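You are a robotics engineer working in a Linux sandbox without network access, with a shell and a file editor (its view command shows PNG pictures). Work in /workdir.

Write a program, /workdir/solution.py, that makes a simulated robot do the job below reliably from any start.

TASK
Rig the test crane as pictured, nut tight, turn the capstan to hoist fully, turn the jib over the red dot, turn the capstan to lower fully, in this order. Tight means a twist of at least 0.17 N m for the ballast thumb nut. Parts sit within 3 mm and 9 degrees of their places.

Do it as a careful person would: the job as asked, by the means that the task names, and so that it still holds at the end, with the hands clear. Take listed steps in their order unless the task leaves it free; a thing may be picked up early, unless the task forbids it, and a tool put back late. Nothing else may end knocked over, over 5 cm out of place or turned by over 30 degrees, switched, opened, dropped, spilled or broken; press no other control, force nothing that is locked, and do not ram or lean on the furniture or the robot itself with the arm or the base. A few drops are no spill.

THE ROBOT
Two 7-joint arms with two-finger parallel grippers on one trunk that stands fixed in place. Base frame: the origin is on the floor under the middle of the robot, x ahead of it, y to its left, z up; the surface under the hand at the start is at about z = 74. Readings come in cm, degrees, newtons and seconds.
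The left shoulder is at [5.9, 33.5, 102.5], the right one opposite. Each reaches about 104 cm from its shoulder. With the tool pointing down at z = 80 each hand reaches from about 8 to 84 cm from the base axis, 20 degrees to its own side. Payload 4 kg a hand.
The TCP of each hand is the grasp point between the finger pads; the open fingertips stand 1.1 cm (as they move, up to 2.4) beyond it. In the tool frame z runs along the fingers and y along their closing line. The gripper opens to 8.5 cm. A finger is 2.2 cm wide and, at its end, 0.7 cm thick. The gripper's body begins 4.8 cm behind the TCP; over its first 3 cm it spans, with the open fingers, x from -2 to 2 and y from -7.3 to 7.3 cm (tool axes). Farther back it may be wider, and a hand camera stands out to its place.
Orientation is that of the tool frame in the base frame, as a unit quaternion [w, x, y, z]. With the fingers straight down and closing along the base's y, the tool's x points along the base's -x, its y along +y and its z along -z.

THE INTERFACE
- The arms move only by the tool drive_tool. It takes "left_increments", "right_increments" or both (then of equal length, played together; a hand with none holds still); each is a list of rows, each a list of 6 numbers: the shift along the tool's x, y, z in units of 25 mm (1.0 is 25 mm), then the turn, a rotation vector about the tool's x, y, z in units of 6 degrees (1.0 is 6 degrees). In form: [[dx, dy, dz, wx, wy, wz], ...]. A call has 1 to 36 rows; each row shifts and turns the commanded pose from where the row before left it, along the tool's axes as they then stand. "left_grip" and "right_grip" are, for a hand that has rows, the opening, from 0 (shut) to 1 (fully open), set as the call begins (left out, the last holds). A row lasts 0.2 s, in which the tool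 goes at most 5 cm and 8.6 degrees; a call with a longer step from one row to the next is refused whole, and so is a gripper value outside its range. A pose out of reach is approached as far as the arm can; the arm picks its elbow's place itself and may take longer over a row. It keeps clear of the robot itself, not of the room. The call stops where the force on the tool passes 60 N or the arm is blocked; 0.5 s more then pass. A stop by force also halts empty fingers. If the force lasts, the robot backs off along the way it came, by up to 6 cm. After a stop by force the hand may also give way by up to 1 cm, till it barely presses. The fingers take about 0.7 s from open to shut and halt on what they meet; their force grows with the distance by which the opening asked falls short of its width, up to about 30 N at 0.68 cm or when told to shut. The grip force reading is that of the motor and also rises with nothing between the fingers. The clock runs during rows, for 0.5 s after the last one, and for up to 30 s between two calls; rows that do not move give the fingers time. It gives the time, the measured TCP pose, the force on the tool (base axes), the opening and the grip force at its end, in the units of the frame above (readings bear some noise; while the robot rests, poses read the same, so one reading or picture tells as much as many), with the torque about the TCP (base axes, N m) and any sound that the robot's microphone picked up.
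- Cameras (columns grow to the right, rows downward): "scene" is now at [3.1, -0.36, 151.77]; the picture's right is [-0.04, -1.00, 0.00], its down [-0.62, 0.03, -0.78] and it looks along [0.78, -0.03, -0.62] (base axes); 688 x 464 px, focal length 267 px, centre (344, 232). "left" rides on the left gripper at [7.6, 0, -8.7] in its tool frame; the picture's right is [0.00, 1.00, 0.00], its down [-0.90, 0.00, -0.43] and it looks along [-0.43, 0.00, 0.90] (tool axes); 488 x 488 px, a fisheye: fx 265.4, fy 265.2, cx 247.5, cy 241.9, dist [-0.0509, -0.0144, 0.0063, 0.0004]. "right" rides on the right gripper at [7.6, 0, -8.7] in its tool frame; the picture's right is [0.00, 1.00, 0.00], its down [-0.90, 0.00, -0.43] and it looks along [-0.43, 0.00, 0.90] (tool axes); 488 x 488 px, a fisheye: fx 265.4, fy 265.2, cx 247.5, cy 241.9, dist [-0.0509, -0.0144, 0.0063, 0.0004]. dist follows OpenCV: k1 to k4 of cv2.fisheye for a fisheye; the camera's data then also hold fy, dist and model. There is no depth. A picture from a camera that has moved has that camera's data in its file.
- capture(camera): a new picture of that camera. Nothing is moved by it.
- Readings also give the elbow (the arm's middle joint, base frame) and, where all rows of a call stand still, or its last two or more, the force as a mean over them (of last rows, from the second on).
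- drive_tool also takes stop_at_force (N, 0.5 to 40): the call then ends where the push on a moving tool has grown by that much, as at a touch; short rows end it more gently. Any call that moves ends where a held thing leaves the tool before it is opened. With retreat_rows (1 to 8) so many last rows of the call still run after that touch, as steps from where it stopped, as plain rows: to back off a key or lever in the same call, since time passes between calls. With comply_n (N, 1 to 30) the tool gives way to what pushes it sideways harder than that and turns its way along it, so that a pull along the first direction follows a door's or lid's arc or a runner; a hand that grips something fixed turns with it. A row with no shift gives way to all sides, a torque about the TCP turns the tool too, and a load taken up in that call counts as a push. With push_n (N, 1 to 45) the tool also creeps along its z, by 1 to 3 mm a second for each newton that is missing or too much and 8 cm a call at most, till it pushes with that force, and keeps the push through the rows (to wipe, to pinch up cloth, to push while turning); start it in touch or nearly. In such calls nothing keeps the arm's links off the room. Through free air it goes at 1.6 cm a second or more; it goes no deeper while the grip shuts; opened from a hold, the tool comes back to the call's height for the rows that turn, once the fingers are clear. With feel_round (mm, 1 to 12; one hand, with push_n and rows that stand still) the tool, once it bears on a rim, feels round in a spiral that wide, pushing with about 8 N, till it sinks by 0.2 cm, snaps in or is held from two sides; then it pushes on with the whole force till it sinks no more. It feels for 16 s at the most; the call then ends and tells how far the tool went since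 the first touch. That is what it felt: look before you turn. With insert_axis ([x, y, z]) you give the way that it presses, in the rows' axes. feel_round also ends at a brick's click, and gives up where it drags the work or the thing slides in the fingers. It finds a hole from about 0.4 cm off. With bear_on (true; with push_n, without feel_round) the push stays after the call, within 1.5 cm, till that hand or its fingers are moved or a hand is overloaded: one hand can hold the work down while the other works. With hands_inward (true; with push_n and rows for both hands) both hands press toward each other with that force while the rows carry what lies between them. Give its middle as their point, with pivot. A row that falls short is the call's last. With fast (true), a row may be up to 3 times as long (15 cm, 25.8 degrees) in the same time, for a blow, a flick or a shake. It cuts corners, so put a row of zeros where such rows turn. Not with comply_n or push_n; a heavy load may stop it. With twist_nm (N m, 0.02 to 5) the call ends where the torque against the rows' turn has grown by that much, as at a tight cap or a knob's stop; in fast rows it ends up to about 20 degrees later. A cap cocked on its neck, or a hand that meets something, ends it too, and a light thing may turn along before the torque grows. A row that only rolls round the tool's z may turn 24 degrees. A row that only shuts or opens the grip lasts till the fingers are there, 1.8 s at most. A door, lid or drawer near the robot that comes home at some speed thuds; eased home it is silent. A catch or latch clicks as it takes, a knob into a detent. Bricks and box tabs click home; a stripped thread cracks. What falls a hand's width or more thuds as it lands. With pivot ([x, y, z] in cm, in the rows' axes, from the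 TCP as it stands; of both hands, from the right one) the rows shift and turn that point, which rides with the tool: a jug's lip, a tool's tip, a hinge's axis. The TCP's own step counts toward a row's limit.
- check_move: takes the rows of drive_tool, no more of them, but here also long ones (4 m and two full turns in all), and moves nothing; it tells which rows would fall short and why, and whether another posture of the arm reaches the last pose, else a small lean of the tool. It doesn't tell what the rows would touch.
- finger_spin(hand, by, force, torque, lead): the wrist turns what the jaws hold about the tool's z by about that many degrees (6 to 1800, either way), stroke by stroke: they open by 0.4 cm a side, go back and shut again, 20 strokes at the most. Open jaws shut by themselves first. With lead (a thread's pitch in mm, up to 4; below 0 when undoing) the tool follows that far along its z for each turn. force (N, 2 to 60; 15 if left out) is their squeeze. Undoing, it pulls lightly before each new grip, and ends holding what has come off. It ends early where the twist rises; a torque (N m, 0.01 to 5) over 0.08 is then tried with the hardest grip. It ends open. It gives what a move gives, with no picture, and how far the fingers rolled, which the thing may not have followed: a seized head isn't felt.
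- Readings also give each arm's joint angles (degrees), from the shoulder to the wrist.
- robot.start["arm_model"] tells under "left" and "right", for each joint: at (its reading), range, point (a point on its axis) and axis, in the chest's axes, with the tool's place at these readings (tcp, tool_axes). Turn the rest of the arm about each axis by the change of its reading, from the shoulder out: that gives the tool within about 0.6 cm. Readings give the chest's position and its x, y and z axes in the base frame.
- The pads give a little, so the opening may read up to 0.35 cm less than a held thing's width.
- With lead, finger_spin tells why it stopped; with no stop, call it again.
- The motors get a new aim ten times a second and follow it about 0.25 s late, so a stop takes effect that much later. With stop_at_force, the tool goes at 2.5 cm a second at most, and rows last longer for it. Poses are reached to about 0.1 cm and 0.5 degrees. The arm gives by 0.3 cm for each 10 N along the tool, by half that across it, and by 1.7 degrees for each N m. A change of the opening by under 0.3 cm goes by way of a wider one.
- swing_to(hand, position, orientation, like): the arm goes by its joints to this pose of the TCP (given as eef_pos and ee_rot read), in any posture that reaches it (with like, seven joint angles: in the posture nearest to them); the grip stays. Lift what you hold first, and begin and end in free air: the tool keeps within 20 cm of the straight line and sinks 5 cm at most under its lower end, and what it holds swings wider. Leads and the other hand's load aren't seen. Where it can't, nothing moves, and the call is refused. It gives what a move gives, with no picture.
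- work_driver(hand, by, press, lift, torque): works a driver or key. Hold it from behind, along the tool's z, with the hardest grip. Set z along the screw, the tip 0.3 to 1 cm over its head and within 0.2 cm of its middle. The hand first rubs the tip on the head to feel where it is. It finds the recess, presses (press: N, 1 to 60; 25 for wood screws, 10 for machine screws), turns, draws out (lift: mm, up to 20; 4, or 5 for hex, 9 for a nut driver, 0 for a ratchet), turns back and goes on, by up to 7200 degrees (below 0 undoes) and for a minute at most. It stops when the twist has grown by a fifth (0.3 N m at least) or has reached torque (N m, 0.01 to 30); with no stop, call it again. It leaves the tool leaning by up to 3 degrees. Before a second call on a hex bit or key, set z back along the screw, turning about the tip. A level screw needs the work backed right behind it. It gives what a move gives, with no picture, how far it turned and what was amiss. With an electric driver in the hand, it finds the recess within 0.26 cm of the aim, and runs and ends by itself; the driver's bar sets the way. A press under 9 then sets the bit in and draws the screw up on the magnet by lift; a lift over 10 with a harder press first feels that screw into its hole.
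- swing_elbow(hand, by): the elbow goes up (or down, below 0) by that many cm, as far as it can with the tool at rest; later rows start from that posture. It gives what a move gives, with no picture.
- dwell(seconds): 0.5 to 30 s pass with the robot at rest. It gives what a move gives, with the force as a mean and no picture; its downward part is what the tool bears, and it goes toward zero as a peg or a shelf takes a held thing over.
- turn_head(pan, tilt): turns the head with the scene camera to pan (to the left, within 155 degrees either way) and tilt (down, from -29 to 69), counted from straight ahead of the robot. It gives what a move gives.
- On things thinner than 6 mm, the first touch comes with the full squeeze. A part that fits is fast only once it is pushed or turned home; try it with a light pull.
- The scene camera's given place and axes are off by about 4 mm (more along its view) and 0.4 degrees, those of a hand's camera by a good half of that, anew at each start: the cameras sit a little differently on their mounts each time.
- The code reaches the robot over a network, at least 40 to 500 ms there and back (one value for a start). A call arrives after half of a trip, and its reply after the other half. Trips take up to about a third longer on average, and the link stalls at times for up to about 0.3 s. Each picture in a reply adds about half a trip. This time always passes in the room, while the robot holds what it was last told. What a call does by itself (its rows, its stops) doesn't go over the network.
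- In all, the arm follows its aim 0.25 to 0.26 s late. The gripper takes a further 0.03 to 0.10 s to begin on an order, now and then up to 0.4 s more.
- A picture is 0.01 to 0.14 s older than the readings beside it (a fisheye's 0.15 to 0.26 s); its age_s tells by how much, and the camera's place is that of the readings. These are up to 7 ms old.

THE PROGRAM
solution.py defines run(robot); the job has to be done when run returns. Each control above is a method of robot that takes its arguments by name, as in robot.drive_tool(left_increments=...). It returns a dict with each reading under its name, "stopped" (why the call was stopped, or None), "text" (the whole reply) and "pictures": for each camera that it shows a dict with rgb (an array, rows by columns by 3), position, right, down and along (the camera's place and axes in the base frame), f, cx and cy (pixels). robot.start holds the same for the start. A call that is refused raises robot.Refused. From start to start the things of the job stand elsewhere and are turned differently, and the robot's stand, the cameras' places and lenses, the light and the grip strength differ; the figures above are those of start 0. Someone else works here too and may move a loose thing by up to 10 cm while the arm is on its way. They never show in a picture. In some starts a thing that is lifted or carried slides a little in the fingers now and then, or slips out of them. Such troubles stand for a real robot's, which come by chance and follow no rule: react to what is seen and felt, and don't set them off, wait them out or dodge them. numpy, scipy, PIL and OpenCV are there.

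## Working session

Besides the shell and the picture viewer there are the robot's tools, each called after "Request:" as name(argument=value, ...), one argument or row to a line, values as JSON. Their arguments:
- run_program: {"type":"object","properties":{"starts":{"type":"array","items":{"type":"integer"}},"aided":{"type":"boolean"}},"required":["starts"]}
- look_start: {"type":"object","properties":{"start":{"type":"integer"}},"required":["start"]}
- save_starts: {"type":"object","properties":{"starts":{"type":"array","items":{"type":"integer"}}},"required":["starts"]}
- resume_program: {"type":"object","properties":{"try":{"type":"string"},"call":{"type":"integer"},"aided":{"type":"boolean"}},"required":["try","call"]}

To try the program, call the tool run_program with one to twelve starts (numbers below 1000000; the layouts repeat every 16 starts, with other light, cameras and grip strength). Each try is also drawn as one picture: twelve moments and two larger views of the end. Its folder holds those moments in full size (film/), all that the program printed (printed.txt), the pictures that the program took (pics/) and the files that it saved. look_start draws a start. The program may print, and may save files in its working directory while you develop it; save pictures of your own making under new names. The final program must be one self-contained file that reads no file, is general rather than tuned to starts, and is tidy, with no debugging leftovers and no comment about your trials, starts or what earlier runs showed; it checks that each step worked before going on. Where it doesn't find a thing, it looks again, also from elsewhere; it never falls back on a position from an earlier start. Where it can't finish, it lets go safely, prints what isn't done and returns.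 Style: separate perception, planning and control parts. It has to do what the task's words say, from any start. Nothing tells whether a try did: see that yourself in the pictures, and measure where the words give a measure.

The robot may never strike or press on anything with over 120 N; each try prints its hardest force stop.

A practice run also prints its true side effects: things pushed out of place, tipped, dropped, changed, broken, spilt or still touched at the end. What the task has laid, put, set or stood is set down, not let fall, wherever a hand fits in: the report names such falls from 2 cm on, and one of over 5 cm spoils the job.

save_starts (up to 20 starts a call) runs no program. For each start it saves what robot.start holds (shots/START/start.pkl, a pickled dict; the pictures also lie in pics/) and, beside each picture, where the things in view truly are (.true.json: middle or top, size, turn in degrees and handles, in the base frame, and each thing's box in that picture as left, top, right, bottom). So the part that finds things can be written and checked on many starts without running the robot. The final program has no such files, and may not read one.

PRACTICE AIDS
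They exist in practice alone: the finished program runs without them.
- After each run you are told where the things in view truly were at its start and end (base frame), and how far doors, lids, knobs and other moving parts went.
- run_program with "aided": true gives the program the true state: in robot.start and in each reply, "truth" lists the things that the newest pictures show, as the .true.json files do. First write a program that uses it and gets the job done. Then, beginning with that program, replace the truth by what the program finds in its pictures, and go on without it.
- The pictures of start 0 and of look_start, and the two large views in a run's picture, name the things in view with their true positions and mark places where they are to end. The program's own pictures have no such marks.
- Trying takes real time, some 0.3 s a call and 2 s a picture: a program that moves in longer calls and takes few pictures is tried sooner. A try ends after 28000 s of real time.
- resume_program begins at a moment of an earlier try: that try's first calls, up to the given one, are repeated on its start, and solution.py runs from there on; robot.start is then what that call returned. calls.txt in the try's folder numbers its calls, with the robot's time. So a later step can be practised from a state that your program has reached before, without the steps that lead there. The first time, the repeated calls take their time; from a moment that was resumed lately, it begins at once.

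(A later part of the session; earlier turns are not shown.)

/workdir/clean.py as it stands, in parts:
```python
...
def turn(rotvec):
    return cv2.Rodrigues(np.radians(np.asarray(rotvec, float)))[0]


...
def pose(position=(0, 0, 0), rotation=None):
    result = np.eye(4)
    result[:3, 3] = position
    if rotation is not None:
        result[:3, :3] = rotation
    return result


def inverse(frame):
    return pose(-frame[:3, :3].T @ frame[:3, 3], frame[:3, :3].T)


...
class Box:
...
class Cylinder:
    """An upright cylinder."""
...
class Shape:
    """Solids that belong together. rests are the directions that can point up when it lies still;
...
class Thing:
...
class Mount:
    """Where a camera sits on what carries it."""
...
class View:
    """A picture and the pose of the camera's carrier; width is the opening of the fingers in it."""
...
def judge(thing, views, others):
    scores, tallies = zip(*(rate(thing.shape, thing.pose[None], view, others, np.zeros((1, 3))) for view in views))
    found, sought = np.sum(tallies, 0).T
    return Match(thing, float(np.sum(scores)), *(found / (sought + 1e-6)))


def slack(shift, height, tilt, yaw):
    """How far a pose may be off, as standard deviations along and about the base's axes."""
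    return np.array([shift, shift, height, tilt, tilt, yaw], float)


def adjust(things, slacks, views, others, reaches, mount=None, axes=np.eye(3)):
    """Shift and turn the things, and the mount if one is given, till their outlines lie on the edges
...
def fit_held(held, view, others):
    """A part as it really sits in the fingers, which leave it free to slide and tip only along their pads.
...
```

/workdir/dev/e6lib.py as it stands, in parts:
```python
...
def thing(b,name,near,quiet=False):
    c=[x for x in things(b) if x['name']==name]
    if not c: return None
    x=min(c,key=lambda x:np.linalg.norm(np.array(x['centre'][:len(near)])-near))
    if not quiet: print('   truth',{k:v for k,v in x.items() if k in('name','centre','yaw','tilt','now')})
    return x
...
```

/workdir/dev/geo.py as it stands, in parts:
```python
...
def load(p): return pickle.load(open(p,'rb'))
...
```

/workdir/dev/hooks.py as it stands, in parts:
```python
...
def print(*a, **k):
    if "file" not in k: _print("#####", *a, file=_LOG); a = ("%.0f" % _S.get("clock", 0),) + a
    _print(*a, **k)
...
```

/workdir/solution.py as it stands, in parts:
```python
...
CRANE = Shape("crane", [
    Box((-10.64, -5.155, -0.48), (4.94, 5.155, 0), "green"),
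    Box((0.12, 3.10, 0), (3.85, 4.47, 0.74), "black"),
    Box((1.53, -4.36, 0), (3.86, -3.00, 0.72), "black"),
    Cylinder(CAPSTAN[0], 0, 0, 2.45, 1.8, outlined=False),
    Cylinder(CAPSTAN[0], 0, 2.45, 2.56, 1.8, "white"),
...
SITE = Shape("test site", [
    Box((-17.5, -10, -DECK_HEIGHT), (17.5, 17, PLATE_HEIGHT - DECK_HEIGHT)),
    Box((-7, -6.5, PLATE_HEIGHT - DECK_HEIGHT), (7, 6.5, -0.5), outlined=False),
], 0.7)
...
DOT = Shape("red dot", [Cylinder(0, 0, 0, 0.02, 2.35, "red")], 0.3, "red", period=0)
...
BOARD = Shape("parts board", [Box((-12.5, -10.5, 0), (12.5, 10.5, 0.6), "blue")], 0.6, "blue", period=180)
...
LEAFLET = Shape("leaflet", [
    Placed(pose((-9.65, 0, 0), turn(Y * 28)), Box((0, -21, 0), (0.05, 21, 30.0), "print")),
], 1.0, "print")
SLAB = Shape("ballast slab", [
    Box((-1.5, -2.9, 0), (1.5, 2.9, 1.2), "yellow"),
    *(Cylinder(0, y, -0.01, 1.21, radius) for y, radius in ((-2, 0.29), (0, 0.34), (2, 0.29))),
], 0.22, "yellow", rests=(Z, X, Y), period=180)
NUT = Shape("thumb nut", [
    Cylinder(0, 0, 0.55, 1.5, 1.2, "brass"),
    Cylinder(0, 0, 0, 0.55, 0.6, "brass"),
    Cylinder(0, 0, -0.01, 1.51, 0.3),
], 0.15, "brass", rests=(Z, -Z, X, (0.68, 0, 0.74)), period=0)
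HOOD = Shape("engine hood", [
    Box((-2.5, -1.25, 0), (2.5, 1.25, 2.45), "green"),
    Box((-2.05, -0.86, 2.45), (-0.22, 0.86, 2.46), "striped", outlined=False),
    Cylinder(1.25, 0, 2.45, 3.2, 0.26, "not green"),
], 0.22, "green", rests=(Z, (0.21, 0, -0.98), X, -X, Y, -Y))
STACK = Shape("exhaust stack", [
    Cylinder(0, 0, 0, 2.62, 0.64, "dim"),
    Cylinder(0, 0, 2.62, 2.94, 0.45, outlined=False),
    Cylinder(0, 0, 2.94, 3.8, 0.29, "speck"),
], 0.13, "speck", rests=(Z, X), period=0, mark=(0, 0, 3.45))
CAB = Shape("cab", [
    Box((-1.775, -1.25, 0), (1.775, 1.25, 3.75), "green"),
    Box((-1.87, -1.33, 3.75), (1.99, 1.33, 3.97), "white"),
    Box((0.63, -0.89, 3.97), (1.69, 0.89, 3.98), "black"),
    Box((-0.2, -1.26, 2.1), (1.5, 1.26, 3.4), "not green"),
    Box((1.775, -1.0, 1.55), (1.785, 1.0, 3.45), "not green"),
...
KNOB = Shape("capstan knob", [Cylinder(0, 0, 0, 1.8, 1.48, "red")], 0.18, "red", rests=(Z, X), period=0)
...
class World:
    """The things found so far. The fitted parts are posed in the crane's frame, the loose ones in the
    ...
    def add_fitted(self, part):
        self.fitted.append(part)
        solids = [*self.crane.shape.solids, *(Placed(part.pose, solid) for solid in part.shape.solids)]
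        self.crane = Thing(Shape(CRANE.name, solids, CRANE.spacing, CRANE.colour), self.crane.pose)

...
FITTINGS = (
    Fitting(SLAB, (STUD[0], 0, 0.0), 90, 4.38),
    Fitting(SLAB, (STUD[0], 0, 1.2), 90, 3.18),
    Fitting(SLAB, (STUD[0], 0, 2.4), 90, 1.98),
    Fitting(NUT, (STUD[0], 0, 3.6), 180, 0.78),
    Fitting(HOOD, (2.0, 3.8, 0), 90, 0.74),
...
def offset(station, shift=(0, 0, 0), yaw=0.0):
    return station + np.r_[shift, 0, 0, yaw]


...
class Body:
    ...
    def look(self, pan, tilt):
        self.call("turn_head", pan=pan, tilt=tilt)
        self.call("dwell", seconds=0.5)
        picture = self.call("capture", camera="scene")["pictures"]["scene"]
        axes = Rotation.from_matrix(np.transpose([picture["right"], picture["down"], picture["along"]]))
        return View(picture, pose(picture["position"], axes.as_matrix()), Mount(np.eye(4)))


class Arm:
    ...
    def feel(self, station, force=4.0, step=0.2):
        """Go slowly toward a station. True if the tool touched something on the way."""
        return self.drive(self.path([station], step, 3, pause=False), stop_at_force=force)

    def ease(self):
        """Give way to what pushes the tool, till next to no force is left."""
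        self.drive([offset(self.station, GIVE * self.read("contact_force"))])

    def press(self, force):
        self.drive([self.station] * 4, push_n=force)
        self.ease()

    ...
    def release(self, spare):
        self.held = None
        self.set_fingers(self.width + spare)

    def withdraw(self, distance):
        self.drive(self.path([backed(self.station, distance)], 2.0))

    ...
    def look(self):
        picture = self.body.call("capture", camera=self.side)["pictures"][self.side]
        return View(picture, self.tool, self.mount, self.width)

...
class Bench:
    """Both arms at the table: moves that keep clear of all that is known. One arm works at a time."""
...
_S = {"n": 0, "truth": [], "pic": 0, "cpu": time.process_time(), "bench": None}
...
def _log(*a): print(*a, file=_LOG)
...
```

View /workdir/pics/a.png

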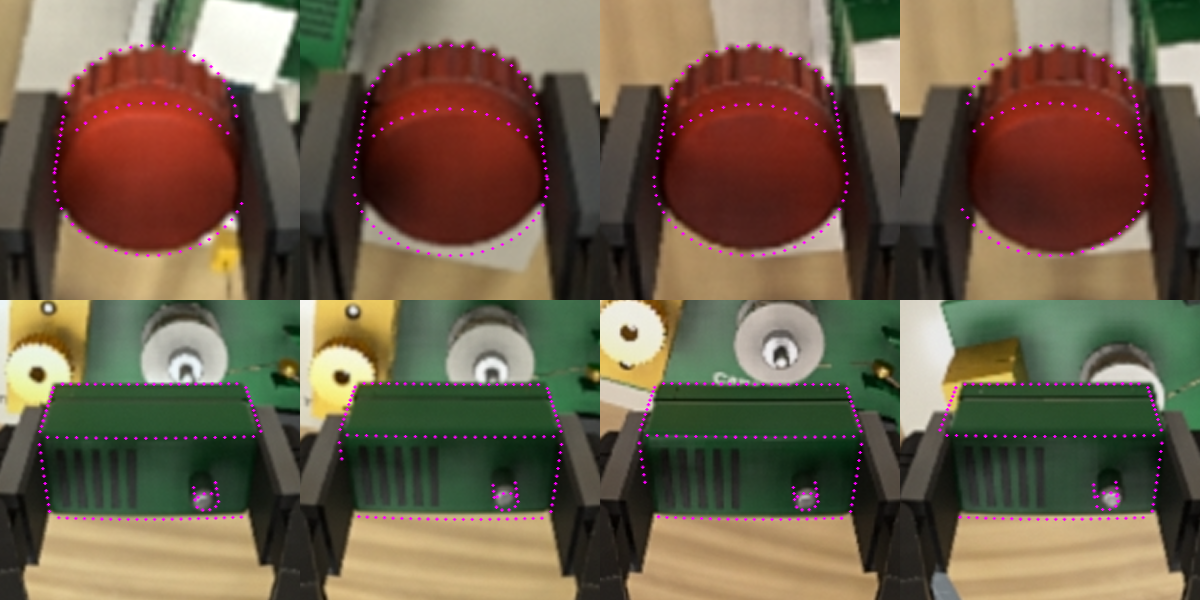

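```bash
cd /workdir; export OMP_NUM_THREADS=1 OPENBLAS_NUM_THREADS=1; cat > dev/tmp.py <<'E'
from lib import *
np.set_printoptions(precision=2,suppress=True,linewidth=200)
data=pickle.load(open('/tmp/kh.pkl','rb'))
V=[(e,View(e[4],e[5]['carrier'],Mount(e[6]),e[5]['width'])) for e in data]
def test(s):
    out={'inspect':[],'line_up':[],'gap_on':[]}
    mine=[(e,v) for e,v in V if e[2]==s.name]; i=0
    while i<len(mine):
        e,v=mine[i]; t=e[7]; R=turn(Z*t['yaw']); mid=s.middle
        th=Thing(s,pose(np.array(t['centre'])-R@mid,R))
        if 'line_up' in e[3]:
            h=Thing(s,inverse(v.carrier)@th.pose); m=fit_held(h,v,[]); err=(m.thing.middle-h.middle); out['line_up'].append(np.r_[err,m.rim]); i+=1
        elif ('inspect' in e[3] or 'gap_on' in e[3]) and i+1<len(mine) and mine[i+1][0][3]==e[3] and t['tilt']<5:
            vs=[v,mine[i+1][1]]; f,=adjust([th],[slack(0.6,0.2,0.3,10)],vs,[],(5,3,2)); m=judge(f,vs,[])
            out['inspect' if 'inspect' in e[3] else 'gap_on'].append(np.r_[f.middle-th.middle,m.rim]); i+=2
        else: i+=1
    return '  '.join('%s %s sd %s'%(k,np.mean(v,0),np.std(v,0)[:3]) for k,v in out.items())
for r1,r2,h in ((1.48,1.48,1.79),(1.38,1.48,1.45),(1.35,1.47,1.45),(1.38,1.46,1.3),(1.41,1.48,1.45),(1.38,1.5,1.45)):
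    s=Shape("capstan knob",[Cylinder(0,0,0,h,r2,"red"),Cylinder(0,0,h,1.8,r1,"red")],0.18,"red",rests=(Z,X),period=0)
    print(r1,r2,h,test(s))
for a,b,h in ((2.5,1.25,2.45),(2.46,1.22,2.42),(2.45,1.2,2.45),(2.48,1.23,2.36)):
    s=Shape("engine hood", [Box((-a, -b, 0), (a, b, h), "green"),Box((-2.05, -0.86, h), (-0.22, 0.86, h+0.01), "striped", outlined=False),Cylinder(1.25, 0, h, 3.2, 0.26, "not green")], 0.22, "green")
    print(a,b,h,test(s))
E
time python3 dev/tmp.py
```

```text
1.48 1.48 1.79 inspect [ 0.   -0.01 -0.13  0.85] sd [0.04 0.03 0.04]  line_up [-0.08  0.01  0.2   0.48] sd [0.04 0.03 0.07]  gap_on [ 0.03  0.01 -0.09  0.88] sd [0.02 0.03 0.05]
1.38 1.48 1.45 inspect [ 0.02 -0.01  0.06  0.84] sd [0.04 0.02 0.04]  line_up [-0.    0.01  0.03  0.56] sd [0.04 0.03 0.03]  gap_on [0.01 0.02 0.08 0.89] sd [0.02 0.03 0.04]
1.35 1.47 1.45 inspect [ 0.04 -0.    0.11  0.83] sd [0.05 0.02 0.04]  line_up [ 0.02  0.02 -0.03  0.56] sd [0.04 0.03 0.03]  gap_on [0.02 0.03 0.13 0.88] sd [0.02 0.03 0.04]
1.38 1.46 1.3 inspect [ 0.05 -0.01  0.08  0.81] sd [0.04 0.02 0.04]  line_up [ 0.04  0.01 -0.    0.55] sd [0.04 0.03 0.02]  gap_on [0.02 0.05 0.09 0.88] sd [0.03 0.02 0.04]
1.41 1.48 1.45 inspect [ 0.02 -0.01  0.02  0.84] sd [0.04 0.02 0.04]  line_up [-0.01  0.01  0.07  0.54] sd [0.03 0.03 0.03]  gap_on [0.02 0.02 0.04 0.89] sd [0.02 0.03 0.04]
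1.38 1.5 1.45 inspect [ 0.01 -0.01  0.07  0.86] sd [0.04 0.02 0.04]  line_up [-0.03  0.01  0.06  0.56] sd [0.04 0.03 0.03]  gap_on [0.01 0.01 0.08 0.89] sd [0.02 0.02 0.05]
2.5 1.25 2.45 inspect [-0.01 -0.02 -0.06  0.81] sd [0.04 0.03 0.06]  line_up [-0.02  0.01  0.12  0.57] sd [0.04 0.02 0.05]  gap_on [ 0.03 -0.03 -0.13  0.63] sd [0.04 0.04 0.04]
2.46 1.22 2.42 inspect [ 0.02 -0.02  0.    0.81] sd [0.04 0.03 0.06]  line_up [ 0.08  0.01 -0.03  0.55] sd [0.04 0.02 0.05]  gap_on [ 0.05 -0.01 -0.05  0.66] sd [0.05 0.04 0.06]
2.45 1.2 2.45 inspect [ 0.03 -0.02 -0.01  0.79] sd [0.04 0.04 0.06]  line_up [ 0.1   0.01 -0.03  0.54] sd [0.04 0.02 0.08]  gap_on [ 0.05 -0.   -0.05  0.65] sd [0.06 0.04 0.06]
2.48 1.23 2.36 inspect [ 0.   -0.01  0.01  0.81] sd [0.04 0.04 0.05]  line_up [ 0.09  0.01 -0.08  0.57] sd [0.04 0.02 0.05]  gap_on [ 0.05 -0.01 -0.02  0.66] sd [0.05 0.03 0.05]
real	0m49.068s
user	0m44.651s
sys	0m4.040s
```

```bash
cd /workdir; grep -oh "heard[^|]*" runs/014_*/log.txt | sort | uniq -c; for r in runs/014_*; do echo "$(basename $r) $(grep '\* engage\|Now fitting' $r/log.txt | sed 's/.*Now fitting the \(.*\)\./ \1:/; s/.*engage \(.\).*/\1/' | tr -d '\n' | sed 's/ballast //g')"; done; grep -h "\* lower" -B1 runs/014_*/log.txt | grep -c snap; cat dev/statehook.py | head -30; cat runs/014_start110/calls.txt | sed -n 578,590p | cut -c1-200
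```

```text
     43 heard: snap
014_start101  slab:FFFFFFFFFFFFFFFFFFFFFFFFFFFFFFFFFFFFFFFFFFFFFFFFFFFFFFFFFT slab:T slab:T thumb nut:T engine hood:T exhaust stack:T cab:T capstan knob:T
014_start102  slab:T slab:T slab:T thumb nut:T engine hood:T exhaust stack:T cab:T capstan knob:T
014_start103  slab:FFFFT slab:T slab:T thumb nut:T engine hood:T exhaust stack:T cab:T capstan knob:T
014_start104  slab:T slab:T slab:FFFT thumb nut:T engine hood:T exhaust stack:T cab:T capstan knob:T
014_start105  slab:T slab:T slab:T thumb nut:T engine hood:T exhaust stack:T cab:T capstan knob:T
014_start106  slab:FFFT slab:T slab:T thumb nut:T engine hood:T exhaust stack:T cab:
014_start108  slab:FFFFFT slab:T slab:T thumb nut:T engine hood:T exhaust stack:T cab:T capstan knob:T
014_start109  slab:T slab:T slab:T thumb nut:T engine hood:T exhaust stack:T cab:T capstan knob:T
014_start110  slab:T slab:T slab:T thumb nut:T engine hood:T exhaust stack:T cab:T capstan knob:FFT
014_start111  slab:T slab:T slab:FFFT thumb nut:T engine hood:T exhaust stack:T cab:
014_start98  slab:T slab:T slab:T thumb nut:FT engine hood:T exhaust stack:T cab:T capstan knob:T
014_start99  slab:FT slab:T slab:T thumb nut:T engine hood:T exhaust stack:T cab:T capstan knob:T
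22
_ST = open("states.pkl", "wb")
_old_look = Arm.look
def _look(self):
    v = _old_look(self); w = _S["bench"].world
    P = lambda t: t and (t.shape.name, t.pose)
    pickle.dump(dict(pic=_S["pic"], side=self.side, carrier=v.carrier, mount=self.mount.frame, width=self.width, where=_stack(), held=P(self.held),
        crane=w.crane.pose, site=w.site.pose, dot=w.dot.pose, board=w.board.pose, leaflet=w.leaflet and w.leaflet.pose, fitted=len(w.fitted), loose=[P(t) for t in w.loose]), _ST); _ST.flush()
    return v
Arm.look = _look
578 951.0 s drive_tool
579 951.9 s drive_tool
580 953.7 s drive_tool
581 955.1 s drive_tool
582 955.9 s drive_tool
583 957.4 s drive_tool
584 958.2 s drive_tool
585 959.6 s drive_tool
586 960.5 s drive_tool
587 962.4 s drive_tool
588 963.9 s drive_tool
589 964.1 s check_move
590 965.4 s drive_tool
```

```bash
cd /workdir; cat build.sh; cp solution.py dev/solution_014.py; ./build.sh dev >/dev/null; cat >> solution.py <<'E'

def _resume(robot, name, pic):
    d = "/workdir/runs/" + name
    def loadall(p):
        out = []
        with open(p, "rb") as f:
            while True:
                try: out.append(pickle.load(f))
                except EOFError: return out
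    first = pickle.load(open(d + "/replies.pkl", "rb"))
    robot.start = {**first, **robot.start}
    x = {s["pic"]: s for s in loadall(d + "/states.pkl")}
    by = {s.name: s for s in (SLAB, NUT, HOOD, STACK, CAB, KNOB)}
    b = Bench(robot); s = x[pic]
    w = World(Thing(CRANE, s["crane"]), Thing(DOT, s["dot"]), Thing(BOARD, s["board"]), Thing(LEAFLET, s["leaflet"]))
    w.site = Thing(SITE, s["site"]); w.doubt = 0
    for f in FITTINGS[:s["fitted"]]: w.add_fitted(f.part)
    w.loose = [Thing(by[a], p) for a, p in s["loose"]]
    for t in x.values(): getattr(b, t["side"]).mount.frame = t["mount"]
    b.world = w; b.working = getattr(b, s["side"])
    if s["held"]: b.working.held, b.working.held_width = Thing(by[s["held"][0]], s["held"][1]), b.working.width
    return b

def run(robot):
    b = _resume(robot, "014_start110", 98); arm = b.right
    arm.ease(); arm.ease()
    _log("pull", arm.feel(offset(arm.station, 1.3 * Z), 5.0, 0.1), b.body.clicks)
    arm.feel(offset(arm.station, -1.6 * Z), 4.0)
    arm.press(7); _log("clicks", b.body.clicks)
    if not b.body.clicks:
        arm.press(15); arm.press(25); _log("clicks", b.body.clicks)
    arm.ease()
    _log("pull", arm.feel(offset(arm.station, 1.3 * Z), 5.0, 0.1), b.body.clicks)
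    arm.ease()
    arm.release(0.8); arm.withdraw(4); arm.look()
    _log(_S["truth"])
E
```

```text
#!/bin/sh
cd /workdir
cat src/[a-g]_*.py > clean.py
if [ "$1" = dev ]; then cat clean.py dev/hooks.py > solution.py; else cp clean.py solution.py; fi
python dev/undef.py clean.py | grep -v "unused local"
```

Request:
resume_program(
  try="014_start110",
  call=586,
  aided=true,
)

```text
start 110: the program ran to its end; ended at 816 s after 16 calls; force stops 0; side effects: none; picture: runs/015_start110/film.png
truly, at the start (base frame, cm): ballast slab middle [49.4, 16.9, 74.6], turned 16.0 degrees; ballast slab middle [51.0, 37.5, 74.6], turned -148.0 degrees; ballast slab middle [66.8, 39.0, 74.6], turned -44.0 degrees; ballast thumb nut middle [55.4, 24.6, 75.3], turned 17.0 degrees; engine hood middle [72.1, 27.4, 76.2], turned 122.0 degrees; exhaust stack middle [80.4, 13.3, 75.9], turned 38.0 degrees; crane cab middle [47.9, 26.0, 76.0], turned -76.0 degrees; capstan knob middle [63.5, 13.8, 75.5], turned 110.0 degrees; capstan middle [62.5, -9.1, 82.1], turned to -0.0 degrees (shut 0.0, open 300.0); jib middle [62.5, -13.4, 83.7], turned to 0.0 degrees (shut 0.0, open 170.0); hoist rope middle [62.5, -27.3, 93.6], turned to -0.0 degrees (shut -60.0, open 60.0); crane parts board middle [66.0, 19.5, 74.7], turned -90.0 degrees; hook block middle [62.5, -27.3, 80.0], slid to -0.0 (shut -0.1, open 8.2); crane test site middle [66.0, -12.5, 77.0], turned -90.0 degrees
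truly, at the end (base frame, cm): ballast slab middle [62.5, -3.5, 81.3], turned 90.0 degrees; ballast slab middle [62.5, -3.5, 82.5], turned -90.0 degrees; ballast slab middle [43.7, -0.4, 74.6], turned -60.0 degrees; ballast thumb nut middle [56.3, 24.5, 75.3], turned 14.0 degrees; engine hood middle [55.7, 10.9, 76.2], turned -13.0 degrees; exhaust stack middle [80.5, 13.3, 75.9], turned 38.0 degrees; crane cab middle [47.9, 26.0, 76.0], turned -76.0 degrees; capstan knob middle [63.8, 13.2, 75.5], turned 106.0 degrees; capstan middle [62.5, -9.1, 82.1], turned to -0.0 degrees (shut 0.0, open 300.0); jib middle [62.5, -13.4, 83.7], turned to 0.0 degrees (shut 0.0, open 170.0); crane parts board middle [66.6, 18.7, 74.7], turned -93.0 degrees
truly, parts that move: capstan turns from 0 (shut) to 300 (open) degrees: -0 at the start, -0 to -0 on the way, -0 at the end; jib turns from 0 (shut) to 170 (open) degrees: 0 at the start, 0 to 0.1 on the way, 0 at the end; hoist rope turns from -60 (shut) to 60 (open) degrees: -0 at the start, -0.1 to -0 on the way, -0 at the end; hook block slides from -1 (shut) to 82 (open) mm: -0 at the start, -0 to -0 on the way, -0 at the end
```

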